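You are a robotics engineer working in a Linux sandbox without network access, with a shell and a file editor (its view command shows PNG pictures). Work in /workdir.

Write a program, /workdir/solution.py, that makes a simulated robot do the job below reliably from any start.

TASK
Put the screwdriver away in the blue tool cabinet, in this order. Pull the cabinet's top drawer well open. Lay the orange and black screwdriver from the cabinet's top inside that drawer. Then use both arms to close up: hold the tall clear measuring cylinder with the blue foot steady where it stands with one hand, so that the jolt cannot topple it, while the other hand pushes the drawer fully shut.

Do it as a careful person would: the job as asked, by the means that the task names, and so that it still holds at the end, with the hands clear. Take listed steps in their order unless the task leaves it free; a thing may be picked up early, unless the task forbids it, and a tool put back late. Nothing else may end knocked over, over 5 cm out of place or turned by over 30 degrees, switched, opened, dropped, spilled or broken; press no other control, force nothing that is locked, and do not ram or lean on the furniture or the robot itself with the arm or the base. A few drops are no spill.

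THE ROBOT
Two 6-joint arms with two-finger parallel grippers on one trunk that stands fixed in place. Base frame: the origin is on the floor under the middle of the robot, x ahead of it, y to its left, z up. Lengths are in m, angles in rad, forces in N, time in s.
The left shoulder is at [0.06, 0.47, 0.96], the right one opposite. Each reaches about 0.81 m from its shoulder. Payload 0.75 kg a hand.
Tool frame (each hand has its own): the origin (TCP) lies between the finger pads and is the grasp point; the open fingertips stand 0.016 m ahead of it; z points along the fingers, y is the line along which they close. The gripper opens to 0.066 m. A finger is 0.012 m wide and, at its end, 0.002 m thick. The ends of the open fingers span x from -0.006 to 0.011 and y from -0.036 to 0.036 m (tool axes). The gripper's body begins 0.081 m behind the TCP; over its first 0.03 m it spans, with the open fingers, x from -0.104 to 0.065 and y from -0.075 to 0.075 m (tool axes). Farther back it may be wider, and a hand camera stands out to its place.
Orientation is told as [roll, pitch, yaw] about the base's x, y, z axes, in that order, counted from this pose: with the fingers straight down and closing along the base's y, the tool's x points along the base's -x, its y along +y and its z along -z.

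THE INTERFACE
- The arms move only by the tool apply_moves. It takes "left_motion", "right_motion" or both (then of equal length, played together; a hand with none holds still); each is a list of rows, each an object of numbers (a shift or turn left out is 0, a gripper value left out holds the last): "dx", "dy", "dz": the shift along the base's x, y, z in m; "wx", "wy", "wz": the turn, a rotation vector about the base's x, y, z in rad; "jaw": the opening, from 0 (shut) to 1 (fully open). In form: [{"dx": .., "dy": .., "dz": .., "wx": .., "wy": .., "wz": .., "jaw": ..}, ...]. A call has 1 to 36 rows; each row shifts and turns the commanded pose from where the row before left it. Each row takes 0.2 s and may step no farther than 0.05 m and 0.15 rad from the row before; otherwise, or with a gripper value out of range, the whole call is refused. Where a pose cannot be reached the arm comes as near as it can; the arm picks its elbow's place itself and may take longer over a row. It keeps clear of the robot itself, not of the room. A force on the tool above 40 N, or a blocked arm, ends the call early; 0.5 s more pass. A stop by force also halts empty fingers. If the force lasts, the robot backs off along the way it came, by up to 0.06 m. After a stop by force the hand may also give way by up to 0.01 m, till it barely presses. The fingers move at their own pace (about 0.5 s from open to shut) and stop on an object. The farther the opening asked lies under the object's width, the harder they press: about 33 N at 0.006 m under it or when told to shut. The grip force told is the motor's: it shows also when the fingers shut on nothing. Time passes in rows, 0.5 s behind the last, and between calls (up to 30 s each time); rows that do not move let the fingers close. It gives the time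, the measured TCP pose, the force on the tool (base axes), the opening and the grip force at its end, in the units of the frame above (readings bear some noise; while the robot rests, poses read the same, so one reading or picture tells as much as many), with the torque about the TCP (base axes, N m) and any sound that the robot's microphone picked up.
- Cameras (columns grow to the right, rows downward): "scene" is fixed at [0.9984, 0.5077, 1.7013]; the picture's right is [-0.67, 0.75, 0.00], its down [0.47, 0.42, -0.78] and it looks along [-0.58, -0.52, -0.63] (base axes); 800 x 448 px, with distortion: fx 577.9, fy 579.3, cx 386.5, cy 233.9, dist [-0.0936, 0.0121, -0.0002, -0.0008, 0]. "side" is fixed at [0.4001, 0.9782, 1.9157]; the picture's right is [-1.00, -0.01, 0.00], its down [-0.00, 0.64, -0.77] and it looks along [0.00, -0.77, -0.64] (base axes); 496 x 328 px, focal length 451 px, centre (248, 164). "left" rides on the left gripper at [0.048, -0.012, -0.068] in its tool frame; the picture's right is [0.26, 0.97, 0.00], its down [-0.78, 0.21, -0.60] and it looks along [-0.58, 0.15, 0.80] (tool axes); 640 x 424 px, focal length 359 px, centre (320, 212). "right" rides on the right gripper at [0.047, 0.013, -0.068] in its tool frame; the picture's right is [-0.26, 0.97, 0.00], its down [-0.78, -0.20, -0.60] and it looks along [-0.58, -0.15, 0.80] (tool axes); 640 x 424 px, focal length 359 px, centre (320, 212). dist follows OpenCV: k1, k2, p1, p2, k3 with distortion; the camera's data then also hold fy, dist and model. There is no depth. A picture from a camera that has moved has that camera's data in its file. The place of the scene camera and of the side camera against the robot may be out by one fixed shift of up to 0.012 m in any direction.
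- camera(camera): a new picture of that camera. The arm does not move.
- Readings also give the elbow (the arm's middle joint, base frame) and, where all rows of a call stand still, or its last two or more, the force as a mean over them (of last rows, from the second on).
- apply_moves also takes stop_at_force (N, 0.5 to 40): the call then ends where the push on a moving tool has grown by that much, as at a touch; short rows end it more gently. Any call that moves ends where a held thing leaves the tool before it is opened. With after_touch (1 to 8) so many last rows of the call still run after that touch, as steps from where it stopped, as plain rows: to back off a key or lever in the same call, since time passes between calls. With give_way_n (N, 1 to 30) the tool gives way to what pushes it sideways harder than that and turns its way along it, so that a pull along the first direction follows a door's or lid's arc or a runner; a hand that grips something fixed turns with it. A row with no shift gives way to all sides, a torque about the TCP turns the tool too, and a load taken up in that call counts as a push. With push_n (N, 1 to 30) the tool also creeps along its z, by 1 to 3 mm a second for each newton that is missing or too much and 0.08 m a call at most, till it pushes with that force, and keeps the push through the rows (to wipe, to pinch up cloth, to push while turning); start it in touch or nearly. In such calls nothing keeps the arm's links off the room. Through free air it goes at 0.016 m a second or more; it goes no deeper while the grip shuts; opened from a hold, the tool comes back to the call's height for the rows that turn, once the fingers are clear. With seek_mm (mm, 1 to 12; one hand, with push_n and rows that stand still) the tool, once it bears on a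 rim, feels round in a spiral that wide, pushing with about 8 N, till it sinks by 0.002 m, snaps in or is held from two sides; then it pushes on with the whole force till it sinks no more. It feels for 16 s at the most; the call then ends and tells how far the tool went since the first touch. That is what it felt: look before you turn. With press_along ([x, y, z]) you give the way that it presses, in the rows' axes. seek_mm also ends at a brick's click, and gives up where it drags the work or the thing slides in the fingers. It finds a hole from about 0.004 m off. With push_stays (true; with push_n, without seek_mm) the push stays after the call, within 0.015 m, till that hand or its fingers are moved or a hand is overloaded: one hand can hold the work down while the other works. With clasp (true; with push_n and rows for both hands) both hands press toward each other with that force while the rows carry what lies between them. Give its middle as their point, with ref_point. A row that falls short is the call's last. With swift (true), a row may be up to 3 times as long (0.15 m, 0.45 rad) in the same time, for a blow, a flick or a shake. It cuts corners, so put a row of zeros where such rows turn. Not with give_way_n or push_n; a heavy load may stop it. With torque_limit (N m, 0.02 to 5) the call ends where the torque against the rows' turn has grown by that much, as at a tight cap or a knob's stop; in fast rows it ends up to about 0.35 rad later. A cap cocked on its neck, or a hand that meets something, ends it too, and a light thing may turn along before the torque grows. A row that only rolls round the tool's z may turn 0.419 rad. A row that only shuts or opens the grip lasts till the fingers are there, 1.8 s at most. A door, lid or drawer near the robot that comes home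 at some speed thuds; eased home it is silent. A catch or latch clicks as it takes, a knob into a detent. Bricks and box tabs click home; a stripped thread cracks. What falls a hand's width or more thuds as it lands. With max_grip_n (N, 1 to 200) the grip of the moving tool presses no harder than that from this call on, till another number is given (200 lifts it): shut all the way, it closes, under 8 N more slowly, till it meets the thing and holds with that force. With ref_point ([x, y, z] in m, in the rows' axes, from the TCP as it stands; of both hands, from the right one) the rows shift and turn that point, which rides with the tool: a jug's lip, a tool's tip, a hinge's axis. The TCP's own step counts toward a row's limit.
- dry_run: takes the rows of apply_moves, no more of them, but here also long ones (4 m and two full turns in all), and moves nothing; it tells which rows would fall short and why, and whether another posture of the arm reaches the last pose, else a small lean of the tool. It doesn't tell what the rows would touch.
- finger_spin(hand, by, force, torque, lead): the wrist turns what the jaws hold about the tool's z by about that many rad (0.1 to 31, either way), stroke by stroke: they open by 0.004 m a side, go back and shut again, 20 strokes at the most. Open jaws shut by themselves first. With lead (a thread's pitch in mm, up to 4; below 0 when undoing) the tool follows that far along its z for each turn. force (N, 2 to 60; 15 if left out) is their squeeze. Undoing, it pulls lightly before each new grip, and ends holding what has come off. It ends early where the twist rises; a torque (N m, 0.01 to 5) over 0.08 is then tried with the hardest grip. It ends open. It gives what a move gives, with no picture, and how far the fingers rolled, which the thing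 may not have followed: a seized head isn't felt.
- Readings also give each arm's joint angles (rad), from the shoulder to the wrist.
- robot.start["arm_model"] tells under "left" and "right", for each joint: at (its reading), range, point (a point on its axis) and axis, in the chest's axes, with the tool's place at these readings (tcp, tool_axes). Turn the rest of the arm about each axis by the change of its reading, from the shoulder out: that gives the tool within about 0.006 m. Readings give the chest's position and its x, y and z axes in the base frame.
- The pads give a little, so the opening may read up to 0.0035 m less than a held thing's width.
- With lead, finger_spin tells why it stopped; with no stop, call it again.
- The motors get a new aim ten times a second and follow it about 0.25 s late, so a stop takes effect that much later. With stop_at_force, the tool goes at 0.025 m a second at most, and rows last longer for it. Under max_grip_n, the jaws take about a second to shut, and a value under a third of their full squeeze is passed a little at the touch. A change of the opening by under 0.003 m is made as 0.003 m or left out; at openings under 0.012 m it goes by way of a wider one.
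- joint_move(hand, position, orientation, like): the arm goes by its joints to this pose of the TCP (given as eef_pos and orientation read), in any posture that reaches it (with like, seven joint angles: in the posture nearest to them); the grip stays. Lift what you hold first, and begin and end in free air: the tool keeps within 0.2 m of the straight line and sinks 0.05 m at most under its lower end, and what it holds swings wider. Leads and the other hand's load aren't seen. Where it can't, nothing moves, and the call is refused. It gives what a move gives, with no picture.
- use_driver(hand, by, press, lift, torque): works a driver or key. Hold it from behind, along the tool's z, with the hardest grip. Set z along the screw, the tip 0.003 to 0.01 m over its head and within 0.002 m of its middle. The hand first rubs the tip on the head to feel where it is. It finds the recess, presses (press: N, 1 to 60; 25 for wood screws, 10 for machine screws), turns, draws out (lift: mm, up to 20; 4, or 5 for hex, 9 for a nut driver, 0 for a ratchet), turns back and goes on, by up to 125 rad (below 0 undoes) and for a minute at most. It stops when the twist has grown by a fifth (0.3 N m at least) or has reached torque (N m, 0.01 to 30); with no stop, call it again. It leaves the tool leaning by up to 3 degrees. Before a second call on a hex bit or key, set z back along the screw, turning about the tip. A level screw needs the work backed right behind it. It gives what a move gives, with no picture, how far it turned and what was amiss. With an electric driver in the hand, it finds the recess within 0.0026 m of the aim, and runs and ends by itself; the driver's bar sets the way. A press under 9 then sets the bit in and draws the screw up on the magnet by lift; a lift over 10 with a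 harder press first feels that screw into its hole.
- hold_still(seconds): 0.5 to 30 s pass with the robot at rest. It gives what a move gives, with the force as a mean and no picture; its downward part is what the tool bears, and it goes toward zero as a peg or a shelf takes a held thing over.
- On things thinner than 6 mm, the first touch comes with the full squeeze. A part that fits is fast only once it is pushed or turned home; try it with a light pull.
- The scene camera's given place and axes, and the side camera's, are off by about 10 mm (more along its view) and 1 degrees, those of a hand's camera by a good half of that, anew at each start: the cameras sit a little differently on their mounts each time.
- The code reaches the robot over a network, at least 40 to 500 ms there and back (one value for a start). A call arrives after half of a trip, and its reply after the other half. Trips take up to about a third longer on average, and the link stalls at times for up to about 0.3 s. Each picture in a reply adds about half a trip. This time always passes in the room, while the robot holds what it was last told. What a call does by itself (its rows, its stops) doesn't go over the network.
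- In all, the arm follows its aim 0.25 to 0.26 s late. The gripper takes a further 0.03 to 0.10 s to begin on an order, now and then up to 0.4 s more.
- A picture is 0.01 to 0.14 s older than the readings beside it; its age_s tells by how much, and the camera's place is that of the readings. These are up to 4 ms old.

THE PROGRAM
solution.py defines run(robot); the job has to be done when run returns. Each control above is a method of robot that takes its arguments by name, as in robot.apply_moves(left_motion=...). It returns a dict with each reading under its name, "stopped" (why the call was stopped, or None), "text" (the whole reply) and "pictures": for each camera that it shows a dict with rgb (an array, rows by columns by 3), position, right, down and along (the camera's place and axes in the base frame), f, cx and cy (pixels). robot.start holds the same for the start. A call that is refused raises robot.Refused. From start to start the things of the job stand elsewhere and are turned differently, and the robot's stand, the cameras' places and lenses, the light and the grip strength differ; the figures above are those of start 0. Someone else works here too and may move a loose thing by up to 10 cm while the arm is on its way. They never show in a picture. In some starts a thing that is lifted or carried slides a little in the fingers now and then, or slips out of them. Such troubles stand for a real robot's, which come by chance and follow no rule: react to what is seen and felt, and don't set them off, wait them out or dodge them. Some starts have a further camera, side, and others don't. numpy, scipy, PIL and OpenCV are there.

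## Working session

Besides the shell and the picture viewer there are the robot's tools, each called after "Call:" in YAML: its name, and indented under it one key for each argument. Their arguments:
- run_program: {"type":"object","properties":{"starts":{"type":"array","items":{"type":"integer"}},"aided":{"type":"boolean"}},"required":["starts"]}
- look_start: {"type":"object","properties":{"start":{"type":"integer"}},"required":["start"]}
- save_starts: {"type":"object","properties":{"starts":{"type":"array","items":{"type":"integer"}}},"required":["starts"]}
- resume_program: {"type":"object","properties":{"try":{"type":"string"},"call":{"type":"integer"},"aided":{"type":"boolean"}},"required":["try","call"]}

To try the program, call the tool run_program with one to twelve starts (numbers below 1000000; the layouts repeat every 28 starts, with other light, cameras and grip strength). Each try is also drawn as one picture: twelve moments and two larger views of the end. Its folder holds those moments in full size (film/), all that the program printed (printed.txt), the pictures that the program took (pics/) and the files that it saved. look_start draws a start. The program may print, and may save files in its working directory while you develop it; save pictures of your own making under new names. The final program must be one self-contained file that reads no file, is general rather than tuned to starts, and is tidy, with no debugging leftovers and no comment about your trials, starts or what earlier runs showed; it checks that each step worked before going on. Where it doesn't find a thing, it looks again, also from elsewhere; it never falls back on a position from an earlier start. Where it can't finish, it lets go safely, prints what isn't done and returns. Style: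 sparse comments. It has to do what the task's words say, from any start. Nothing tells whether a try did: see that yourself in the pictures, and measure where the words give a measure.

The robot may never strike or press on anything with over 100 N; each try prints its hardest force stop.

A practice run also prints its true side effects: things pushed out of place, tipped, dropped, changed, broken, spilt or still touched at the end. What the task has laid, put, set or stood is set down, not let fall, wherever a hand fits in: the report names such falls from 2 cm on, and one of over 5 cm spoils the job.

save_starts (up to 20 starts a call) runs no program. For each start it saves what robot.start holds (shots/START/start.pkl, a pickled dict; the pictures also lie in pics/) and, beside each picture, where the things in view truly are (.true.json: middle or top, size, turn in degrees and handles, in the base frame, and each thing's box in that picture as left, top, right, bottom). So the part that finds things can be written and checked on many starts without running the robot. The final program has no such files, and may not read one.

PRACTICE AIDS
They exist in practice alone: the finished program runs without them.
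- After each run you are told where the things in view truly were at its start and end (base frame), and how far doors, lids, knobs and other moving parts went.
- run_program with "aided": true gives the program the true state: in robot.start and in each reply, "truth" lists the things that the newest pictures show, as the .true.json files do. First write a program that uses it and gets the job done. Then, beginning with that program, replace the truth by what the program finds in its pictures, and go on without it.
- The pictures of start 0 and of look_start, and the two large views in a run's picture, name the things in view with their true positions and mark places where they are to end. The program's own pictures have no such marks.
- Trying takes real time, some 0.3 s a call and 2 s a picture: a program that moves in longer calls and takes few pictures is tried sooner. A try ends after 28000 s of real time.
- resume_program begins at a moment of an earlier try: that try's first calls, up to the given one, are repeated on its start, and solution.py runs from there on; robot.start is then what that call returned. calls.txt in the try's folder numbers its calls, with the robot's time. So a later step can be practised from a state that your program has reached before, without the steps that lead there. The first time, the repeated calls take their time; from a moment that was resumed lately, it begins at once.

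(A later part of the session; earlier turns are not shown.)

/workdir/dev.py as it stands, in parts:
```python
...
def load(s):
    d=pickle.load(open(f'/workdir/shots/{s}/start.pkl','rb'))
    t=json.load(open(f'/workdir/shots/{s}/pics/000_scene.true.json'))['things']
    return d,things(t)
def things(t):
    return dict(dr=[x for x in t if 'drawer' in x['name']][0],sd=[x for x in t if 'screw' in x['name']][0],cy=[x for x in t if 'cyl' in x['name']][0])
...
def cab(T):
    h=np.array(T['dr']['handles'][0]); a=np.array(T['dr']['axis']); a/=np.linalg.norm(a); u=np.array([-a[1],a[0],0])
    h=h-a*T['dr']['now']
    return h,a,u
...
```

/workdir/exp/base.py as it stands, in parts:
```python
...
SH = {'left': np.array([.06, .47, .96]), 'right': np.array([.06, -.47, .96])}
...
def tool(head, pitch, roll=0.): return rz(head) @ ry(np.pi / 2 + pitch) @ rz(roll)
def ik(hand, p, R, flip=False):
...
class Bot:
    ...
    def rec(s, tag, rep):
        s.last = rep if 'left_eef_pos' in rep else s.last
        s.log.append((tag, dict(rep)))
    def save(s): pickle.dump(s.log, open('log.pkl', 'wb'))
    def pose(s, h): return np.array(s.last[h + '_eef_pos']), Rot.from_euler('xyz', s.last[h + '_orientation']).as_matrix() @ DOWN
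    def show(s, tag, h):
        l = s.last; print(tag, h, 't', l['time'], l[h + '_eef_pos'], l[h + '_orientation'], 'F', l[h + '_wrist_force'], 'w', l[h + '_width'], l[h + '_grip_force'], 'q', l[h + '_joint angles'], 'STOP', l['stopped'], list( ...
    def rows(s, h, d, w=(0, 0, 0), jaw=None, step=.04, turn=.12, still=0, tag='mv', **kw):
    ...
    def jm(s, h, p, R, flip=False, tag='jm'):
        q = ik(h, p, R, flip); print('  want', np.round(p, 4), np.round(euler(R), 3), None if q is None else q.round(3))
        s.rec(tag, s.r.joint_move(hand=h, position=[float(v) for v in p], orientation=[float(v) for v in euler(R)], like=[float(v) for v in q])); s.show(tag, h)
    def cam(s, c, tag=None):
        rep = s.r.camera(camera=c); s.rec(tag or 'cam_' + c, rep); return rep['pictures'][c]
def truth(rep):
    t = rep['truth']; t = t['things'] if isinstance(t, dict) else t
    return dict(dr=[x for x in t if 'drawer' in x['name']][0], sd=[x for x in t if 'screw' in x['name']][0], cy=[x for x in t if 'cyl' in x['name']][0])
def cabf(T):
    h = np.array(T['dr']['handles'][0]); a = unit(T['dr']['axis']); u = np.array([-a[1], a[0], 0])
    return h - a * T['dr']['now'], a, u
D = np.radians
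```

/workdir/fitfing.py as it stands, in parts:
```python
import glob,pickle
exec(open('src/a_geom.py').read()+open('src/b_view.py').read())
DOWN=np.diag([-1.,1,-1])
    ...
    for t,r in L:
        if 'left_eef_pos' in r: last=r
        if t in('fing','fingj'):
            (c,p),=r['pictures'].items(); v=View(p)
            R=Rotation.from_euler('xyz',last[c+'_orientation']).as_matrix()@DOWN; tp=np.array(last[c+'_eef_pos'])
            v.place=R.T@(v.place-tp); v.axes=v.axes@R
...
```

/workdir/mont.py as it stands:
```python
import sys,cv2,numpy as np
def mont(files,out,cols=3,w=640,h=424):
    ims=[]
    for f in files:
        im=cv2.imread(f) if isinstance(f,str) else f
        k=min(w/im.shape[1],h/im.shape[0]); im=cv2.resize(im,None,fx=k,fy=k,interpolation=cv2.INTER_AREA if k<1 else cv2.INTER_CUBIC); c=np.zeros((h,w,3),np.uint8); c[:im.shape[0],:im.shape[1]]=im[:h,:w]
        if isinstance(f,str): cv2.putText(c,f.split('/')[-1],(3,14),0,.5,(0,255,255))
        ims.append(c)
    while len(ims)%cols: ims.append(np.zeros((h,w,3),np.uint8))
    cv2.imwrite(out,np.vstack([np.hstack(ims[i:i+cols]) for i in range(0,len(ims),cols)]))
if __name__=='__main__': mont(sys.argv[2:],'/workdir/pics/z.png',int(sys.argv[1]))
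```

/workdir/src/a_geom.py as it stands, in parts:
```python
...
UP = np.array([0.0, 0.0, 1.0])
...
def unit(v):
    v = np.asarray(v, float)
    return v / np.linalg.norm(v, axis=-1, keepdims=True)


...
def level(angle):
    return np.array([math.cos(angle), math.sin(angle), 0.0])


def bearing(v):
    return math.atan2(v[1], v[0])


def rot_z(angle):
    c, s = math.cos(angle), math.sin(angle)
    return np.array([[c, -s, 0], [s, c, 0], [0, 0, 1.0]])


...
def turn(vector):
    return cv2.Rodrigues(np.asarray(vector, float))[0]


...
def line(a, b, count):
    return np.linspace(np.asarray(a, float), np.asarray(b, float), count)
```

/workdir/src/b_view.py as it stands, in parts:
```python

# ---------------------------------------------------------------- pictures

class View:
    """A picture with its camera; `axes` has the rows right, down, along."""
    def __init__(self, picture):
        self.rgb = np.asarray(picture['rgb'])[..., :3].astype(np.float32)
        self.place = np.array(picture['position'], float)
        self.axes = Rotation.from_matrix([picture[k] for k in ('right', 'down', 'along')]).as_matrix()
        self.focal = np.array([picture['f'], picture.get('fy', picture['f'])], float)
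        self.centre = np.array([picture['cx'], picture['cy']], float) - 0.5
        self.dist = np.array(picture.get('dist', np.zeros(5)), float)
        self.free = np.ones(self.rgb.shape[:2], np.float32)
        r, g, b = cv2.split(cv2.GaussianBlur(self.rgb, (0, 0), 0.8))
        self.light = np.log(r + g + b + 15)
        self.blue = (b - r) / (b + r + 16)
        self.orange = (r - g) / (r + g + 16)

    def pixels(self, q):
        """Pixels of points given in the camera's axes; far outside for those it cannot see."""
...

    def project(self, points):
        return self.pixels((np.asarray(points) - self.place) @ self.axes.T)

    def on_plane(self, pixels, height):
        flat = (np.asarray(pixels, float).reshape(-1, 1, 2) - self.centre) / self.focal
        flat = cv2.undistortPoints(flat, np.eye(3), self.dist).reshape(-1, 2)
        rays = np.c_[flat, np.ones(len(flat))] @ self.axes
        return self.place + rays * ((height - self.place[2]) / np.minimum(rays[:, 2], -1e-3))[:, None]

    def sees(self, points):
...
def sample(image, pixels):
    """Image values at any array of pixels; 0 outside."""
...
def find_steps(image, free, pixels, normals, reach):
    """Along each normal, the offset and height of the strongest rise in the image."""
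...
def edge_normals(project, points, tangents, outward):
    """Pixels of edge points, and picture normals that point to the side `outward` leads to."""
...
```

```bash
cd /workdir; cat > fitcab.py <<'E'
import glob,pickle,sys
exec(open('src/a_geom.py').read()+open('src/b_view.py').read())
import dev
def model(m,eye,n=24):
    af,ab,wi,zr,t,pa,pz=m
    P=[];T=[];O=[];K=[]
    sides=[((af,-wi),(af,wi),(1,0)),((ab,-wi),(ab,wi),(-1,0)),((af,wi),(ab,wi),(0,1)),((af,-wi),(ab,-wi),(0,-1))]
    def add(a,b,o,k):
        pts=line(a,b,n+2)[1:-1]; P.append(pts); T.append(np.tile(unit(pts[-1]-pts[0]),(n,1))); O.append(np.tile(o,(n,1))); K.append(np.full(n,k))
    for k,(a,b,o) in enumerate(sides):
        o=np.array([*o,0.]); inside=(eye[:2]-a)@o[:2]<0
        z=.96 if inside else zr
        add((*a,z),(*b,z),o,k)
        if inside: add(np.r_[a,zr]+o*t,np.r_[b,zr]+o*t,-o,4+k)
    if eye[0]>.1: add((pa,-.27,pz),(pa,.27,pz),np.array([-1.,0,0]),8)
    return np.vstack(P),np.vstack(T),np.vstack(O),np.concatenate(K)
m=np.array([-.043,-.487,.332,.968,.008,-.033,.9245])
views=[]
for s in range(40):
    d,T=dev.load(s); h,a,u=dev.cab(T); A=np.array([a,u,UP]); o=np.r_[h[:2],0]
    for c in('scene','side'):
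        v=View(d['pictures'][c]); v.place=A@(v.place-o); v.axes=v.axes@A.T; views.append((s,c,v))
def pj(v,x): A=v.axes@turn(x[3:]); p=v.place+x[:3]; return lambda P: v.pixels((P-p)@A.T)
SIG=np.array([.012]*3+[.015]*3); X=np.zeros((len(views),6))
for i,(s,c,v) in enumerate(views):
    P,T,O,K=model(m,v.place); k=K<4; px,n=edge_normals(v.project,P[k],T[k],O[k])
    g=np.arange(-32,33,1.5); S=np.stack(np.meshgrid(g,g),-1).reshape(-1,1,2); im=cv2.GaussianBlur(v.blue.clip(0,.35),(0,0),1.5)
    sh=S[np.argmax((sample(im,px+S+2*n)-sample(im,px+S-5*n)).mean(1))][0]
    X[i]=least_squares(lambda x:np.r_[(pj(v,x)(P[k])-px-sh).ravel()/5,x/SIG],np.zeros(6)).x
def observe(i,reach):
    s,c,v=views[i]; P,T,O,K=model(m,v.place); px,n=edge_normals(pj(v,X[i]),P,T,O); off,h=find_steps(v.blue,v.free,px,n,reach); return px+off[:,None]*n,n,h>.1,K
def r1(i,x,mm,ob): v=views[i][2]; return np.sum((pj(v,x)(model(mm,v.place)[0])-ob[0])*ob[1],1)*ob[2]
for reach in (9,5,3,3,2,2):
    obs=[observe(i,reach) for i in range(len(views))]
    for i in range(len(views)):
        X[i]=least_squares(lambda x:np.r_[r1(i,x,m,obs[i]),x/SIG*.7],X[i],loss='cauchy',f_scale=max(1,reach/3)).x
    if reach<5:
        H=np.zeros((7,7)); g=np.zeros(7)
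        for i in range(len(views)):
            z=np.r_[m,X[i]]; f=lambda z:r1(i,z[7:],z[:7],obs[i]); r=f(z); J=np.array([(f(z+1e-5*e)-r)/1e-5 for e in np.eye(13)]).T; w=1/(1+r*r)
            Hh=J.T@(J*w[:,None]); gg=J.T@(w*r); Hh[7:,7:]+=np.diag(4/SIG**2); gg[7:]+=4*X[i]/SIG**2
            B=Hh[:7,7:]@np.linalg.inv(Hh[7:,7:]); H+=Hh[:7,:7]-B@Hh[7:,:7]; g+=gg[:7]-B@gg[7:]
        m=m-np.linalg.solve(H,g); print(m.round(4),(np.sqrt(np.diag(np.linalg.inv(H)))*2).round(4))
for i in range(len(views)): X[i]=least_squares(lambda x:np.r_[r1(i,x,m,obs[i]),x/SIG*.7],X[i],loss='cauchy').x
R=[r1(i,X[i],m,obs[i]) for i in range(len(views))]
for k in range(9):
    e=np.concatenate([r[(o[3]==k)&o[2]] for r,o in zip(R,obs)]); 
    if len(e): print(k,len(e),np.median(e).round(2),np.median(abs(e)).round(2))
print('n ok',[int(o[2][o[3]<4].sum()) for o in obs])
print((X.mean(0)*1000).round(1),(X.std(0)*1000).round(1),(abs(X).max(0)*1000).round(1))
pickle.dump({(s,c):X[i] for i,(s,c,v) in enumerate(views)},open('fixedcams.pkl','wb'))
DOWN=np.diag([-1.,1,-1])
for c in('left','right'):
    M=[]
    for s in range(40):
        d,T=dev.load(s); v=View(d['pictures'][c]); R=Rotation.from_euler('xyz',d[c+'_orientation']).as_matrix()@DOWN
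        M.append(np.r_[R.T@(v.place-d[c+'_eef_pos']),(v.axes@R).ravel()])
    print(c,np.mean(M,0).round(4),np.std(M,0).max().round(4),np.std(M,0)[:3].round(5))
E
time python3 fitcab.py
```

```text
[-0.0449 -0.4816  0.3276  0.9653  0.0104 -0.0358  0.9276] [0.0019 0.0024 0.0005 0.0004 0.0004 0.002  0.001 ]
[-0.0444 -0.4804  0.3276  0.9645  0.0111 -0.0352  0.9276] [0.0018 0.0023 0.0005 0.0004 0.0004 0.0019 0.0009]
[-0.0446 -0.4808  0.3276  0.964   0.0116 -0.0352  0.9279] [0.0018 0.0023 0.0005 0.0004 0.0004 0.0019 0.0009]
[-0.045  -0.4813  0.3276  0.9637  0.0122 -0.0355  0.9278] [0.0018 0.0023 0.0005 0.0004 0.0004 0.0019 0.0009]
0 1814 0.01 0.27
1 1672 0.11 0.41
2 1702 0.04 0.23
3 1298 0.08 0.16
4 137 -0.28 0.34
5 1640 0.12 0.52
6 1686 0.05 0.33
7 457 0.53 0.53
8 1435 -0.03 0.25
n ok [51, 83, 60, 81, 59, 76, 84, 86, 94, 58, 66, 94, 92, 56, 91, 73, 64, 88, 91, 49, 93, 93, 82, 93, 92, 91, 57, 94, 96, 84, 53, 96, 95, 53, 95, 89, 94, 81, 93, 94, 94, 56, 94, 95, 58, 95, 95, 89, 68, 96, 94, 54, 93, 53, 96, 93, 95, 55, 67, 92, 60, 91, 95, 81, 96, 60, 91, 78, 94, 84, 90, 57, 96, 86, 86, 88, 58, 60, 94, 95]
[ 0.2 -0.4  2.3 -0.3  1.9  0.1] [15.4  9.6 52.8  9.2 17.2  8.1] [117.3  43.1 465.9  31.6 137.6  31.8]
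left [ 0.0477 -0.0125 -0.0689  0.256   0.9667  0.     -0.7761  0.2055 -0.5962
 -0.5764  0.1526  0.8028] 0.0012 [0.00118 0.0011  0.00046]
right [ 0.0476  0.0127 -0.0681 -0.2562  0.9666  0.     -0.7759 -0.2056 -0.5964
 -0.5765 -0.1528  0.8027] 0.0011 [0.00094 0.00091 0.00035]
real	0m12.514s
user	0m11.852s
sys	0m0.840s
```

```bash
cd /workdir; python3 - <<'E'
import re
s=open('src/b_view.py').read()
s=s.replace("""        self.free = np.ones(""","""        self.pivot = self.place.copy()
        self.error = np.zeros(6)
        self.spread = np.array([0.012] * 3 + [1.0 * DEG] * 3)
        self.free = np.ones(""")
s=s.replace('''    def project(self, points):
        return self.pixels((np.asarray(points) - self.place) @ self.axes.T)
''','''    def pose(self, error=None):
        """The camera's place and axes after a shift and a turn about the pivot."""
        error = self.error if error is None else error
        swing = turn(error[3:])
        return self.pivot + error[:3] + swing @ (self.place - self.pivot), self.axes @ swing.T

    def project(self, points, error=None):
        place, axes = self.pose(error)
        return self.pixels((np.asarray(points) - place) @ axes.T)
''')
s=s.replace('''        rays = np.c_[flat, np.ones(len(flat))] @ self.axes
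        return self.place + rays * ((height - self.place[2]) / np.minimum(rays[:, 2], -1e-3))[:, None]
''','''        place, axes = self.pose()
        rays = np.c_[flat, np.ones(len(flat))] @ axes
        return place + rays * ((height - place[2]) / np.minimum(rays[:, 2], -1e-3))[:, None]
''')
open('src/b_view.py','w').write(s)
E
cat > src/c_cab.py <<'E'

def edge_set(edges):
    """Points, tangents and outward directions of edges given as (from, to, outward, count)."""
    rows = [np.c_[line(a, b, n + 2)[1:-1], np.tile(np.r_[unit(np.subtract(b, a)), out], (n, 1))]
            for a, b, out, n in edges]
    return np.split(np.vstack(rows), 3, axis=1)


def distance_to(mask):
    return cv2.distanceTransform((~mask).astype(np.uint8), cv2.DIST_L2, 3)


# ---------------------------------------------------------------- hand cameras

def finger_outline(width, side):
    """Corners of a finger's outline in tool axes: root, three at the tip, root."""
    y = width / 2
    return np.array([[-0.011, y + 0.0028, -0.014], [-0.001, y + 0.0002, 0.016], [0.0086, y + 0.0002, 0.016],
                     [0.0086, y + 0.0024, 0.016], [0.0129, y + 0.0104, -0.004]]) * [1, side, 1]


def calibrate_mount(view, width):
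    """Corrects a view given in tool axes by the dark fingers in it; False if they do not show."""
    edges = []
    for side in (-1, 1):
        c = finger_outline(width, side)
        edges += [(c[0], c[1], (-1, -side, 0), 12), (c[1], c[2], (0, -side, 1), 8), (c[3], c[4], (1, side, 1), 12)]
    points, tangents, outward = edge_set(edges)
    _, normals = edge_normals(view.project, points, tangents, outward)
    steps = np.arange(-0.021, 0.0211, 0.0015)
    shifts = np.stack(np.meshgrid(steps, steps, steps), -1).reshape(-1, 3)
    spots, soft = view.project(points - shifts[:, None]), cv2.GaussianBlur(view.light, (0, 0), 3)
    contrast = (sample(soft, spots + 5 * normals) - sample(soft, spots - 5 * normals)).clip(-1, 1)
    error = np.r_[shifts[np.argmax(contrast.mean(1))], 0, 0, 0]
    spread = np.array([0.008] * 3 + [0.2 * DEG] * 3)
    for reach in (12, 6, 4):
        pixels, normals = edge_normals(lambda p: view.project(p, error), points, tangents, outward)
        offsets, heights = find_steps(view.light, view.free, pixels, normals, reach)
        found, good = pixels + offsets[:, None] * normals, heights > 0.2
        fit = least_squares(lambda e: np.r_[np.sum((view.project(points, e) - found) * normals, 1) * good, e / spread],
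                            error, loss='soft_l1', x_scale=spread)
        error = fit.x
    if np.mean(good & (abs(fit.fun[:-6]) < 2.5)) < 0.75:
        return False
    view.error = error
    return True


def mask_fingers(view, tcp, axes, width):
    for side in (-1, 1):
        c = view.project(tcp + finger_outline(width, side) @ axes.T)
        shape = [c[1] + 900 * unit(c[0] - c[1]), c[1], c[2], c[3], c[3] + 900 * unit(c[4] - c[3])]
        shape = np.array(shape, np.int32)
        cv2.fillPoly(view.free, [shape], 0)
        cv2.polylines(view.free, [shape], True, 0, 13)


# ---------------------------------------------------------------- the cabinet
# Cabinet axes: x out along the drawer's travel, y along its pull, origin under the shut pull's middle.

TOP = 0.960
RIM_TOP, RIM_WIDTH = 0.965, 0.012
FACE, BACK, HALF_WIDTH = -0.033, -0.493, 0.340
PULL_HEIGHT, PULL_TOP = 0.912, 0.926
DRAWER_FLOOR, DRAWER_HALF_WIDTH, DRAWER_FRONT = 0.852, 0.300, -0.051


def rim_sides(inset):
    """Ends and outward direction of the four sides of the top, `inset` inside its outline."""
    front, back, half = FACE - inset, BACK + inset, HALF_WIDTH - inset
    return [(np.array(a), np.array(b), np.array(out, float)) for a, b, out in (
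        ((front, -half, 0), (front, half, 0), (1, 0, 0)), ((back, -half, 0), (back, half, 0), (-1, 0, 0)),
        ((front, half, 0), (back, half, 0), (0, 1, 0)), ((front, -half, 0), (back, -half, 0), (0, -1, 0)))]


def rim_ring(inset, height, count):
    return np.vstack([line(a, b, count) for a, b, _ in rim_sides(inset)]) + height * UP


class Cabinet:
    def __init__(self, x, y, yaw):
        self.origin, self.axes = np.array([x, y, 0.0]), rot_z(yaw)
        self.yaw, self.out = yaw, level(yaw)

    def to_base(self, points):
        return self.origin + np.asarray(points) @ self.axes.T

    def to_own(self, points):
        return (np.asarray(points) - self.origin) @ self.axes

    def rim_edges(self, eye):
        """The rim's edges that are seen from `eye`, in cabinet axes, with the blue on their outward side."""
        eye, edges = self.to_own(eye), []
        for a, b, out in rim_sides(RIM_WIDTH):
            if (eye - a) @ out < 0:
                lift = RIM_TOP * UP + RIM_WIDTH * out
                edges += [(a + TOP * UP, b + TOP * UP, out, 40), (a + lift, b + lift, -out, 20)]
            else:
                edges.append((a + RIM_TOP * UP, b + RIM_TOP * UP, out, 40))
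        return edge_set(edges)


def paint_maps(view):
    """Distances in pixels to the nearest blue paint and to the nearest dark grey."""
    return distance_to(view.blue > 0.17), distance_to((view.blue < 0.1) & (view.light < math.log(400)))


def rim_cost(view, maps, paint_pixels, mat_pixels, limit):
    cost = 0
    for distances, pixels in zip(maps, (paint_pixels, mat_pixels)):
        seen = sample(view.free, pixels)
        cost = cost + (seen * np.minimum(sample(distances, pixels) / limit, 1) + 0.35 * (1 - seen)).mean(-1)
    return cost


def guess_cabinet(view):
    """The place and turn on the floor at which the rim fits the picture best."""
    maps = paint_maps(view)
    paint = rim_ring(RIM_WIDTH / 2, RIM_TOP, 14)
    mat = np.vstack([rim_ring(inset, TOP, 6) for inset in (0.03, 0.1, 0.2)])
    middle = np.array([(FACE + BACK) / 2, 0, 0])
    grid = np.stack(np.meshgrid(np.arange(0.35, 1.3, 0.02), np.arange(-0.8, 0.8, 0.02), [0]), -1).reshape(-1, 1, 3)
    best = (math.inf, None, None)
    for yaw in np.arange(90, 270, 4) * DEG:
        spots = [view.project(grid + (p - middle) @ rot_z(yaw).T) for p in (paint, mat)]
        cost = rim_cost(view, maps, *spots, 10)
        if cost.min() < best[0]:
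            best = (cost.min(), grid[np.argmin(cost), 0], yaw)
    _, centre, yaw = best
    yaw += math.pi * (level(yaw) @ centre > 0)
    return Cabinet(*(centre - rot_z(yaw) @ middle)[:2], yaw)


def search_view(view, cabinet, spread):
    """Coarse search for the camera error that lays the rim onto the blue in the picture."""
    maps, random = paint_maps(view), np.random.default_rng(0)
    rings = (rim_ring(RIM_WIDTH / 2, RIM_TOP, 20), np.vstack([rim_ring(d, TOP, 12) for d in (0.024, 0.05)]))
    rings = [cabinet.to_base(ring) - view.pivot for ring in rings]
    middle, scatter = view.error, np.diag((1.5 * spread) ** 2)
    for limit in (30, 20, 14, 10, 7, 5, 4):
        errors = random.multivariate_normal(middle, scatter, 700)
        swings = Rotation.from_rotvec(errors[:, 3:]).as_matrix()
        spots = [view.pixels(((ring - errors[:, None, :3]) @ swings + view.pivot - view.place) @ view.axes.T)
                 for ring in rings]
        cost = rim_cost(view, maps, *spots, limit) + 0.002 * np.sum(((errors - view.error) / spread) ** 2, 1)
        elite = errors[np.argsort(cost)[:50]]
        middle, scatter = elite.mean(0), 1.3 * np.cov(elite.T)
    view.error = middle


def trace_rim(view, cabinet, reach):
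    """Rim points with the pixels and normals at which they were found, and how many were in sight."""
    points, tangents, outward = cabinet.rim_edges(view.place)
    pixels, normals = edge_normals(lambda p: view.project(cabinet.to_base(p)), points, tangents, outward)
    offsets, heights = find_steps(view.blue, view.free, pixels, normals, reach)
    good = heights > 0.09
    return points[good], (pixels + offsets[:, None] * normals)[good], normals[good], np.sum(sample(view.free, pixels))


def rim_misfit(view, error, cabinet, trace):
    points, pixels, normals, _ = trace
    return np.sum((view.project(cabinet.to_base(points), error) - pixels) * normals, 1)


def soften(misfit, scale):
    return np.sign(misfit) * np.sqrt(np.log1p((misfit / scale) ** 2)) * 0.6


def align(view, cabinet, slack=0.0):
    """Corrects the view's camera by the cabinet's rim; False, and unchanged, if the rim does not fit."""
    spread = np.hypot(view.spread, [slack, slack, 0, 0, 0, slack])
    first, best = view.error, (0, None)
    for search in (True, False):
        view.error = first
        if search:
            search_view(view, cabinet, spread)
        for reach in (10, 6, 4, 3):
            trace = trace_rim(view, cabinet, reach)
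            view.error = least_squares(
                lambda e: np.r_[soften(rim_misfit(view, e, cabinet, trace), reach / 2.5), (e - first) / spread],
                view.error, x_scale=spread, max_nfev=15).x
        fitting = np.sum(abs(rim_misfit(view, view.error, cabinet, trace)) < 1.5)
        score = fitting - np.sum(((view.error - first) / spread) ** 2)
        if score > best[0] and fitting > max(15, 0.45 * trace[3]):
            best = (score, view.error)
            if fitting > 0.7 * trace[3]:
                break
    view.error = first if best[1] is None else best[1]
    return best[1] is not None


def settle_cabinet(views, cabinet):
    """The cabinet's pose that asks the least error of all these aligned views together."""
    traces = [trace_rim(view, cabinet, 3) for view in views]
    spread = np.concatenate([view.spread for view in views])

    def misfit(x):
        moved, errors = Cabinet(*x[:3]), x[3:].reshape(-1, 6)
        rims = [soften(rim_misfit(v, e, moved, t), 1.2) for v, e, t in zip(views, errors, traces)]
        return np.concatenate(rims + [x[3:] / spread])

    start = np.concatenate([[*cabinet.origin[:2], cabinet.yaw]] + [view.error for view in views])
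    x = least_squares(misfit, start, x_scale=np.r_[[0.01] * 3, spread], max_nfev=60).x
    for view, error in zip(views, x[3:].reshape(-1, 6)):
        view.error = error
    return Cabinet(*x[:3])

E
cat > testalign.py <<'E'
import glob,pickle,sys,time,copy
exec(''.join(open(f'src/{f}.py').read() for f in('a_geom','b_view','c_cab')))
import dev
from mont import mont
DOWN=np.diag([-1.,1,-1])
def draw(v,cab):
    im=np.ascontiguousarray(v.rgb[...,::-1].astype(np.uint8)); im[v.free<.5]//=2
    for p in v.project(cab.to_base(cab.rim_edges(v.place)[0])): cv2.circle(im,tuple(int(round(k)) for k in p),1,(0,255,255),-1)
    return im
def inv(p,st,c):
    v=View(p); R=Rotation.from_euler('xyz',st[c+'_orientation']).as_matrix()@DOWN
    return R.T@(v.place-st[c+'_eef_pos']),v.axes@R
def handview(p,nom,true,w):
    v=View(p); R=v.axes.T@nom[1]; tcp=v.place-R@nom[0]
    v.place=tcp+R@true[0]; v.axes=true[1]@R.T; v.pivot=tcp; v.spread=np.array([.006]*3+[3*DEG]*3); mask_fingers(v,tcp,R,w); v.R=R
    return v
if __name__=='__main__':
  bad=[];out=[]
  for d in sorted(glob.glob('runs/006_*'))+sorted(glob.glob('runs/007_*')):
    L=pickle.load(open(d+'/log.pkl','rb')); st=L[0][1]; h,a,u=dev.cab(dev.things(st['truth'])); cab=Cabinet(h[0],h[1],bearing(a))
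    nom={c:inv(st['pictures'][c],st,c) for c in('left','right')}; true={}
    for t,r in L:
        if 'left_eef_pos' in r: last=r
        if t=='fing':
            (c,p),=r['pictures'].items(); v=View(p); v.place,v.axes=nom[c]; v.pivot=v.place; ok=calibrate_mount(v,.066); true[c]=v.pose()
            if not ok: print(d,c,'no mount')
    k=0
    for t,r in L:
        if 'left_eef_pos' in r: last=r
        if t=='pic':
            (c,p),=r['pictures'].items(); v=handview(p,nom[c],true[c],.066); t0=time.time(); ok=align(v,cab); k+=1
            tr=trace_rim(v,cab,3); n=np.sum(abs(rim_misfit(v,v.error,cab,tr))<1.5)
            hd=rot_z(bearing(v.pivot-[.06,.47 if c=='left' else -.47,0]))
            out.append((d,k,c,ok,n,tr[3],v.error[:3]@hd*1000,v.error[3:]@hd/DEG))
            if d[-3:] in('t26','t43','rt1') or d[5:8]=='007' : print(d[5:],k,c,ok,n,int(tr[3]),(v.error[:3]@hd*1000).round(1),(v.error[3:]@hd/DEG).round(1),round(time.time()-t0,2))
            if not ok: bad.append(draw(v,cab))
  E=np.array([np.r_[o[6],o[7]] for o in out if o[3]]); print(len(out),len(E),E.mean(0).round(1),E.std(0).round(1),abs(E).max(0).round(1))
  if bad: mont(bad[:12],'pics/z.png',4,480,318)
E
python3 testalign.py
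```

```text
006_start1 1 right True 162 175 [ 4.1 -4.9 -5.5] [-2.2  0.8  0.6] 0.14
006_start1 2 right True 90 90 [ 0.3 -1.7  0.5] [-2.6  1.3  0.5] 0.14
006_start1 3 right True 77 100 [ 4.4 -3.9  0.4] [-1.8  1.2  0.6] 0.16
006_start1 4 right True 106 116 [ 4.9 -4.6 -3.4] [-3.   0.9  1.3] 0.14
006_start1 5 right True 117 135 [ 4.2 -1.3 -4.5] [-3.4  0.8  1.2] 0.14
006_start1 6 right True 54 54 [ 1.1 -0.3  0.2] [-2.  1.  1.] 0.12
006_start1 7 left True 76 86 [2.6 0.3 3.3] [-3.4  2.   1.2] 0.13
006_start1 8 left True 93 99 [-3.2  2.2 -3.2] [-3.1  1.4  1.2] 0.11
006_start1 9 left True 82 96 [-3.6  3.5 -3.9] [-3.9  1.4  1.7] 0.1
006_start1 10 left True 150 178 [6.9 0.9 2.4] [-4.  -1.5  2.7] 0.12
006_start26 1 right True 160 168 [ 0.7 -2.8 -6. ] [2.9 0.5 0.3] 0.1
006_start26 2 right True 120 122 [-1.8 -3.6  0.9] [ 2.8  0.8 -0.1] 0.1
006_start26 3 right True 87 108 [-0.4 -5.4 -2.1] [ 2.9  1.  -0.1] 0.1
006_start26 4 right True 125 143 [ 1.7 -3.2 -2.6] [ 3.9  0.6 -1. ] 0.11
006_start26 5 right True 129 143 [ 0.6 -2.5 -1.4] [ 3.9  0.7 -1.9] 0.1
006_start26 6 right True 24 25 [0.2 1.3 0.1] [ 2.7  0.9 -0.1] 0.09
006_start26 7 left True 109 120 [ 2.2 -0.9  0.7] [ 1.8 -0.7  2.7] 0.11
006_start26 8 left True 104 116 [ 1.   0.9 -0.8] [ 2.1 -0.8  1.6] 0.1
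006_start26 9 left True 95 97 [ 1.1 -0.6  0.7] [ 1.7 -0.7  0.9] 0.1
006_start26 10 left True 134 140 [1.6 0.8 0.9] [ 1.3  0.9 -0.4] 0.09
006_start43 1 right True 181 198 [ 1.3  1.3 -3.6] [ 3.4 -0.1  1. ] 0.13
006_start43 2 right True 127 128 [-1.1  0.5 -1. ] [3.3 0.  0.7] 0.13
006_start43 3 right True 90 110 [-0.4 -1.1  0.9] [4.1 0.1 1.1] 0.13
006_start43 4 right True 126 142 [ 0.9  0.3 -0.7] [ 4.4 -0.1 -0.9] 0.11
006_start43 5 right True 127 141 [-1.2 -3.7  0.6] [ 4.4 -0.1 -2. ] 0.1
006_start43 6 right True 23 23 [0.3 1.6 0.6] [3.6 0.1 0.6] 0.1
006_start43 7 left True 81 94 [ 5.1 -0.5  3.4] [3.5 2.7 1.8] 0.11
006_start43 8 left True 108 117 [-1.5  1.8 -2.6] [4.5 2.4 0. ] 0.11
006_start43 9 left True 91 91 [-1.8  0.4 -4. ] [ 5.   2.4 -0.7] 0.1
006_start43 10 left True 103 128 [ 3.2 -1.4  8.1] [ 4.7 -2.5 -2.3] 0.11
007_start0 1 right True 166 177 [ 3.1 -3.3 -2.5] [ 0.7 -0.4  0. ] 0.12
007_start0 2 left True 107 121 [-5.3  1.1 -3.9] [-1.3 -0.2 -2.4] 0.11
007_start10 1 right True 110 130 [ 3.4 -5.7 -4.1] [-0.2  0.9 -0.2] 0.14
007_start10 2 left True 133 144 [-3.1 -1.  -3.9] [-2.9  1.3  1. ] 0.15
007_start11 1 right True 133 149 [ 2.  -1.7 -1.5] [ 6.2 -0.6 -1.9] 0.14
007_start11 2 left True 116 135 [-0.8 -1.  -1.9] [ 1.6  0.1 -0.6] 0.15
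007_start12 1 right True 111 131 [ 2.2 -3.9 -3.3] [ 0.8 -0.6 -1.6] 0.11
007_start12 2 left True 121 137 [ 0.9 -1.7 -0.8] [ 1.  -0.7 -4.2] 0.1
007_start13 1 right True 145 159 [ 4.8 -4.5 -4.8] [-2.2  0.7  0.7] 0.14
007_start13 2 left True 128 149 [ 7.2  2.1 -2.5] [-0.  -1.1 -0.2] 0.15
007_start15 1 right True 173 197 [ 1.  -0.6 -3.6] [ 3.8 -0.7  1.1] 0.1
007_start15 2 left True 112 125 [ 7.8 -2.   2.2] [4.  4.  1.4] 0.11
007_start16 1 right True 124 131 [ 5.4 -5.9 -7.1] [-3.4  0.3  1. ] 0.1
007_start16 2 left True 136 145 [-3.1 -2.5 -2.4] [-6.1  1.1 -1.2] 0.1
007_start4 1 right True 128 138 [ 4.  -5.7 -2. ] [-1.7 -0.2  2.1] 0.11
007_start4 2 left True 110 138 [ 6.9  2.5 -4.1] [-0.6  1.5  1.7] 0.12
007_start5 1 right True 135 146 [ 4.2  0.2 -1.6] [-0.1 -2.   2. ] 0.1
007_start5 2 left True 112 128 [ 1.6 -0.1  1.2] [1.9 0.5 2.2] 0.1
007_start6 1 right True 128 144 [ 2.8 -4.9 -5.3] [1.6 0.6 4.3] 0.1
007_start6 2 left True 120 140 [ 6.  -0.  -2.5] [-0.9 -0.2  2. ] 0.11
007_start7 1 right True 139 145 [ 4.2 -4.3 -1.9] [ 0.9 -0.5 -1.3] 0.1
007_start7 2 left True 113 127 [ 2.8  3.6 -4. ] [ 2.3  0.  -1.5] 0.1
007_start8 1 right True 120 127 [ 5.  -5.6 -7.6] [-3.1  0.9  1. ] 0.15
007_start8 2 left True 123 129 [ 3.6  3.8 -8.2] [3.1 1.4 2.6] 0.17
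104 101 [ 1.9 -1.  -1.6  0.3  0.  -0.2] [3.  2.7 2.8 2.7 1.4 1.8] [10.5 10.1  8.2  6.2  4.   4.4]
```

```bash
cd /workdir; cat > exp/e6.py <<'E'
def run(robot):
    b = Bot(robot)
    try:
        T = truth(robot.start); h, a, u = cabf(T)
        b.jm('left', np.array([.36, .16, 1.15]), tool(D(-45), D(70)))
        b.jm('right', np.array([.24, -.08, 1.22]), tool(D(60), D(40))); b.cam('right', 'other')
        b.jm('left', np.array([.36, .16, 1.15]), tool(D(-45), D(70), D(90))); b.cam('right', 'other')
        hd = np.array(T['sd']['handles'][0])
        b.jm('left', hd + [-.06, .03, .10], tool(D(-35), D(55))); b.cam('left', 'sd')
        b.jm('left', hd + [-.03, .015, .06], tool(D(-35), D(55))); b.cam('left', 'sd')
        b.jm('left', np.array([.3, .4, 1.2]), tool(D(-20), D(80)))
        p = h - a * .2 + u * .1
        for pitch, roll in ((45, 0), (35, 0), (25, 0), (35, 90), (25, 90)):
            p[2] = 1.04
            b.jm('right', p, tool(D(40), D(pitch), D(roll)))
            b.rows('right', (0, 0, -.015), step=.01)
            for i in range(2):
                r = b.rows('right', (0, 0, -.06 if i == 0 else -.01), step=.004, stop_at_force=8)
                if r['stopped']: break
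            b.cam('right', 'touch')
            b.rows('right', (0, 0, .07))
    finally:
        b.save()
E
cat exp/base.py exp/e6.py | sed 's/; print(.  want.*$//' > solution.py
```

```text
(no output)
```

Call:
run_program:
  starts: [16]
  aided: true

```text
start 16: the program ran to its end; ended at 54 s after 35 calls; force stops 0; side effects: none; picture: runs/008_start16/film.png
truly, at the start (base frame, m): top tool cabinet drawer middle [0.637, 0.07, 0.872], slid to 0.0 (shut 0.0, open 0.375); cross screwdriver middle [0.61, 0.107, 0.975], turned -91.0 degrees; 250 ml measuring cylinder middle [0.572, -0.218, 1.09], turned -112.0 degrees
truly, at the end (base frame, m): top tool cabinet drawer middle [0.637, 0.07, 0.872], slid to 0.0 (shut 0.0, open 0.375); cross screwdriver middle [0.69, 0.083, 0.975], turned -87.0 degrees; 250 ml measuring cylinder middle [0.572, -0.218, 1.09], turned -112.0 degrees; second tool cabinet drawer middle [0.637, 0.07, 0.779], slid to 0.0 (shut 0.0, open 0.375); third tool cabinet drawer middle [0.637, 0.07, 0.685], slid to 0.0 (shut 0.0, open 0.375); blind flange middle [0.981, 0.104, 0.968], turned 45.0 degrees
truly, parts that move: top tool cabinet drawer slides from 0 (shut) to 375 (open) mm: 0 at the start, 0 to 0 on the way, 0 at the end; second tool cabinet drawer slides from 0 (shut) to 375 (open) mm: 0 at the start, 0 to 0 on the way, 0 at the end; third tool cabinet drawer slides from 0 (shut) to 375 (open) mm: 0 at the start, 0 to 0 on the way, 0 at the end; fourth tool cabinet drawer slides from 0 (shut) to 375 (open) mm: 0 at the start, 0 to 0 on the way, 0 at the end
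] F [-13.8, -11.5, -7.9] w 0.066 0.0 q [0.693, 0.684, 0.0, 0.841, 0.009, 0.695, -0.012] STOP None []
jm right t 32.2 [0.5946, -0.0249, 1.0024] [0.002, -1.072, 0.698] F [22.4, 19.3, 0.0] w 0.066 0.1 q [0.693, 0.644, 0.0, 1.148, 0.028, 0.278, -0.03] STOP None []
mv right t 33.5 [0.5933, -0.0257, 0.9951] [0.002, -1.084, 0.698] F [18.1, 15.7, 1.2] w 0.066 0.0 q [0.693, 0.642, 0.0, 1.183, 0.035, 0.232, -0.038] STOP None []
mv right t 36.6 [0.5929, -0.0267, 0.985] [0.005, -1.117, 0.693] F [-5.6, -4.1, -1.4] w 0.066 0.0 q [0.691, 0.644, 0.0, 1.237, 0.056, 0.143, -0.058] STOP stopped in row 11 (right hand): the force on the tool changed by as much as was asked; the commanded pose now lies on the row's line, as far along as the tool got []
mv right t 38.5 [0.5942, -0.0261, 1.0303] [0.0, -1.068, 0.7] F [-0.8, -1.8, -8.7] w 0.066 0.1 q [0.691, 0.62, 0.0, 1.094, 0.021, 0.36, -0.024] STOP None []
jm right t 40.8 [0.5918, -0.0285, 1.028] [0.941, -0.005, -0.871] F [-18.3, -15.6, -3.8] w 0.066 0.0 q [0.691, 0.656, 0.0, 0.967, 0.009, 0.578, 1.553] STOP None []
mv right t 42.2 [0.5923, -0.0275, 1.0199] [0.952, 0.0, -0.87] F [3.2, 3.6, 7.3] w 0.066 0.1 q [0.691, 0.658, 0.0, 0.997, 0.014, 0.536, 1.553] STOP None []
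mv right t 44.5 [0.5914, -0.0283, 1.0037] [0.942, 0.003, -0.873] F [-18.3, -13.8, -5.4] w 0.066 0.2 q [0.691, 0.665, 0.0, 1.033, 0.017, 0.503, 1.552] STOP stopped in row 7 (right hand): the force on the tool changed by as much as was asked; the commanded pose now lies on the row's line, as far along as the tool got []
mv right t 46.4 [0.5923, -0.0277, 1.0788] [0.941, 0.002, -0.872] F [-23.5, -19.9, -9.1] w 0.066 0.0 q [0.691, 0.67, 0.0, 0.773, 0.012, 0.757, 1.559] STOP None []
jm right t 48.1 [0.5957, -0.0259, 1.0032] [1.075, -0.002, -0.876] F [23.1, 18.3, -0.8] w 0.0659 0.2 q [0.691, 0.642, 0.0, 1.15, 0.01, 0.274, 1.555] STOP None []
mv right t 49.4 [0.5953, -0.0269, 1.0031] [1.101, -0.003, -0.876] F [19.3, 15.7, 3.7] w 0.0655 0.2 q [0.691, 0.634, 0.0, 1.183, 0.014, 0.223, 1.552] STOP None []
mv right t 51.8 [0.5948, -0.0284, 1.0031] [1.139, -0.003, -0.878] F [-6.9, -3.8, -1.4] w 0.0656 0.1 q [0.689, 0.623, 0.0, 1.225, 0.017, 0.154, 1.548] STOP stopped in row 7 (right hand): the force on the tool changed by as much as was asked; the commanded pose now lies on the row's line, as far along as the tool got []
mv right t 53.9 [0.5973, -0.0271, 1.047] [1.101, -0.004, -0.88] F [-0.3, -2.3, -8.9] w 0.066 0.1 q [0.689, 0.609, 0.0, 1.079, 0.003, 0.353, 1.564] STOP None []
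```

```bash
cd /workdir; sed -n 7,24p runs/008_start16/printed.txt | cut -c1-175; python3 - <<'E'
import pickle,numpy as np,cv2,glob
from mont import mont
L=pickle.load(open(f'runs/008_start16/log.pkl','rb'))
for t,r in L:
    if t in('other','sd','touch'): print(t,[x['centre'] for x in r['truth'] if 'screw' in x['name']])
ims=[cv2.convertScaleAbs(np.ascontiguousarray(list(r['pictures'].values())[0]['rgb'][...,::-1]),alpha=1.6) for t,r in L if t in('other','sd')]
mont(ims,'pics/z.png',2)
E
```

```text
jm right t 16.8 [0.5899, -0.0279, 1.0273] [0.002, -0.754, 0.696] F [-26.0, -20.5, -7.3] w 0.066 0.1 q [0.695, 0.801, 0.0, 0.613, 0.003, 0.974, -0.003] STOP None []
mv right t 18.2 [0.5921, -0.0261, 1.0043] [0.002, -0.751, 0.696] F [16.0, 15.1, 6.9] w 0.066 0.0 q [0.695, 0.808, 0.0, 0.675, 0.005, 0.909, -0.005] STOP None []
mv right t 20.4 [0.5926, -0.0262, 0.9841] [0.003, -0.751, 0.696] F [0.9, 1.7, 1.7] w 0.0659 0.1 q [0.693, 0.803, 0.0, 0.752, 0.005, 0.836, -0.005] STOP stopped in row 6 (right
mv right t 22.4 [0.592, -0.0274, 1.0557] [0.0, -0.754, 0.697] F [-9.9, -7.7, -2.7] w 0.066 0.1 q [0.693, 0.934, 0.0, 0.258, 0.002, 1.196, -0.003] STOP None []
jm right t 24.4 [0.5945, -0.0248, 1.0019] [0.002, -0.895, 0.695] F [24.5, 22.4, 1.4] w 0.066 0.1 q [0.693, 0.71, 0.0, 0.935, 0.005, 0.602, -0.007] STOP None []
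mv right t 25.8 [0.5938, -0.0254, 0.9884] [0.002, -0.903, 0.697] F [25.1, 20.4, 1.4] w 0.066 0.1 q [0.693, 0.709, 0.0, 0.986, 0.009, 0.546, -0.009] STOP None []
mv right t 28.6 [0.5929, -0.0269, 0.9836] [0.012, -0.937, 0.681] F [-10.1, -9.1, -2.8] w 0.066 0.0 q [0.693, 0.689, 0.0, 1.056, 0.009, 0.461, -0.003] STOP stopped in row 10 (r
mv right t 30.5 [0.594, -0.0259, 1.0478] [0.0, -0.922, 0.699] F [-13.8, -11.5, -7.9] w 0.066 0.0 q [0.693, 0.684, 0.0, 0.841, 0.009, 0.695, -0.012] STOP None []
jm right t 32.2 [0.5946, -0.0249, 1.0024] [0.002, -1.072, 0.698] F [22.4, 19.3, 0.0] w 0.066 0.1 q [0.693, 0.644, 0.0, 1.148, 0.028, 0.278, -0.03] STOP None []
mv right t 33.5 [0.5933, -0.0257, 0.9951] [0.002, -1.084, 0.698] F [18.1, 15.7, 1.2] w 0.066 0.0 q [0.693, 0.642, 0.0, 1.183, 0.035, 0.232, -0.038] STOP None []
mv right t 36.6 [0.5929, -0.0267, 0.985] [0.005, -1.117, 0.693] F [-5.6, -4.1, -1.4] w 0.066 0.0 q [0.691, 0.644, 0.0, 1.237, 0.056, 0.143, -0.058] STOP stopped in row 11 (rig
mv right t 38.5 [0.5942, -0.0261, 1.0303] [0.0, -1.068, 0.7] F [-0.8, -1.8, -8.7] w 0.066 0.1 q [0.691, 0.62, 0.0, 1.094, 0.021, 0.36, -0.024] STOP None []
jm right t 40.8 [0.5918, -0.0285, 1.028] [0.941, -0.005, -0.871] F [-18.3, -15.6, -3.8] w 0.066 0.0 q [0.691, 0.656, 0.0, 0.967, 0.009, 0.578, 1.553] STOP None []
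mv right t 42.2 [0.5923, -0.0275, 1.0199] [0.952, 0.0, -0.87] F [3.2, 3.6, 7.3] w 0.066 0.1 q [0.691, 0.658, 0.0, 0.997, 0.014, 0.536, 1.553] STOP None []
mv right t 44.5 [0.5914, -0.0283, 1.0037] [0.942, 0.003, -0.873] F [-18.3, -13.8, -5.4] w 0.066 0.2 q [0.691, 0.665, 0.0, 1.033, 0.017, 0.503, 1.552] STOP stopped in row 7 (ri
mv right t 46.4 [0.5923, -0.0277, 1.0788] [0.941, 0.002, -0.872] F [-23.5, -19.9, -9.1] w 0.066 0.0 q [0.691, 0.67, 0.0, 0.773, 0.012, 0.757, 1.559] STOP None []
jm right t 48.1 [0.5957, -0.0259, 1.0032] [1.075, -0.002, -0.876] F [23.1, 18.3, -0.8] w 0.0659 0.2 q [0.691, 0.642, 0.0, 1.15, 0.01, 0.274, 1.555] STOP None []
mv right t 49.4 [0.5953, -0.0269, 1.0031] [1.101, -0.003, -0.876] F [19.3, 15.7, 3.7] w 0.0655 0.2 q [0.691, 0.634, 0.0, 1.183, 0.014, 0.223, 1.552] STOP None []
other [[0.61, 0.107, 0.975]]
other [[0.61, 0.107, 0.975]]
sd [[0.61, 0.107, 0.975]]
sd [[0.69, 0.083, 0.975]]
touch [[0.69, 0.083, 0.975]]
touch [[0.69, 0.083, 0.975]]
touch [[0.69, 0.083, 0.975]]
touch [[0.69, 0.083, 0.975]]
touch [[0.69, 0.083, 0.975]]
```

View /workdir/pics/z.png

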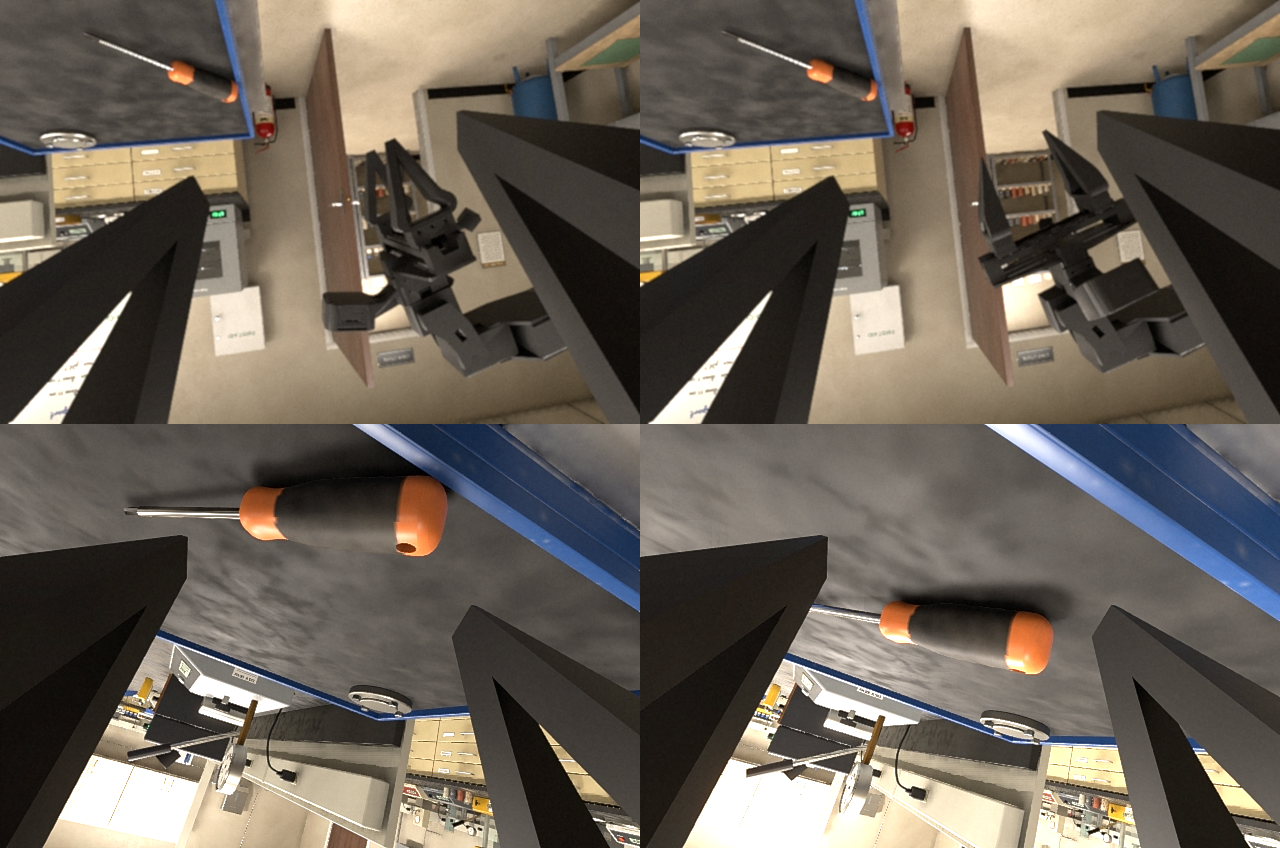

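```bash
cd /workdir; cat > exp/e7.py <<'E'
def run(robot):
    b = Bot(robot); b.show = lambda *a: None
    np.set_printoptions(precision=1, suppress=True, linewidth=200)
    try:
        H = 'right'; e = np.array([math.cos(D(-70)), math.sin(D(-70)), 0]); n = np.cross(Z, e)
        for r, pitch in ((.69, 40), (.62, 60), (.45, 80)):
            c = SH[H] + e * r; c[2] = 1.04; R = tool(D(-70), D(pitch))
            def rep(tag):
                p, _ = b.pose(H); q = ik(H, c, R)
                print(f'{tag:10s} t {b.last["time"]:5.1f} err', np.array([(p - c) @ e, (p - c) @ n, (p - c)[2]]) * 1000, 'dq', (np.array(b.last[H + '_joint angles']) - q)[[0, 1, 3, 4, 5, 6]] * 1000, 'F', np.array([np.dot(b.last[H + '_wrist_force'], v) for v in (e, n, Z)]), b.last['stopped'])
            b.jm(H, c + Z * .04, R); b.jm(H, c, R); rep('jm')
            b.rec('h', robot.hold_still(seconds=1)); rep('hold')
            for d, k in ((-Z * .01, 3), (Z * .01, 4), (-Z * .004, 3), (-e * .01, 2), (e * .01, 2), (n * .01, 2), (-n * .01, 2)):
                for i in range(k):
                    c = c + d; b.rows(H, d, step=.005); rep(str(np.array([d @ e, d @ n, d[2]]) * 1000))
            b.rec('h', robot.hold_still(seconds=2)); rep('hold')
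    finally:
        b.save()
E
cat exp/base.py exp/e7.py | sed 's/; print(.  want.*$//' > solution.py
```

```text
(no output)
```

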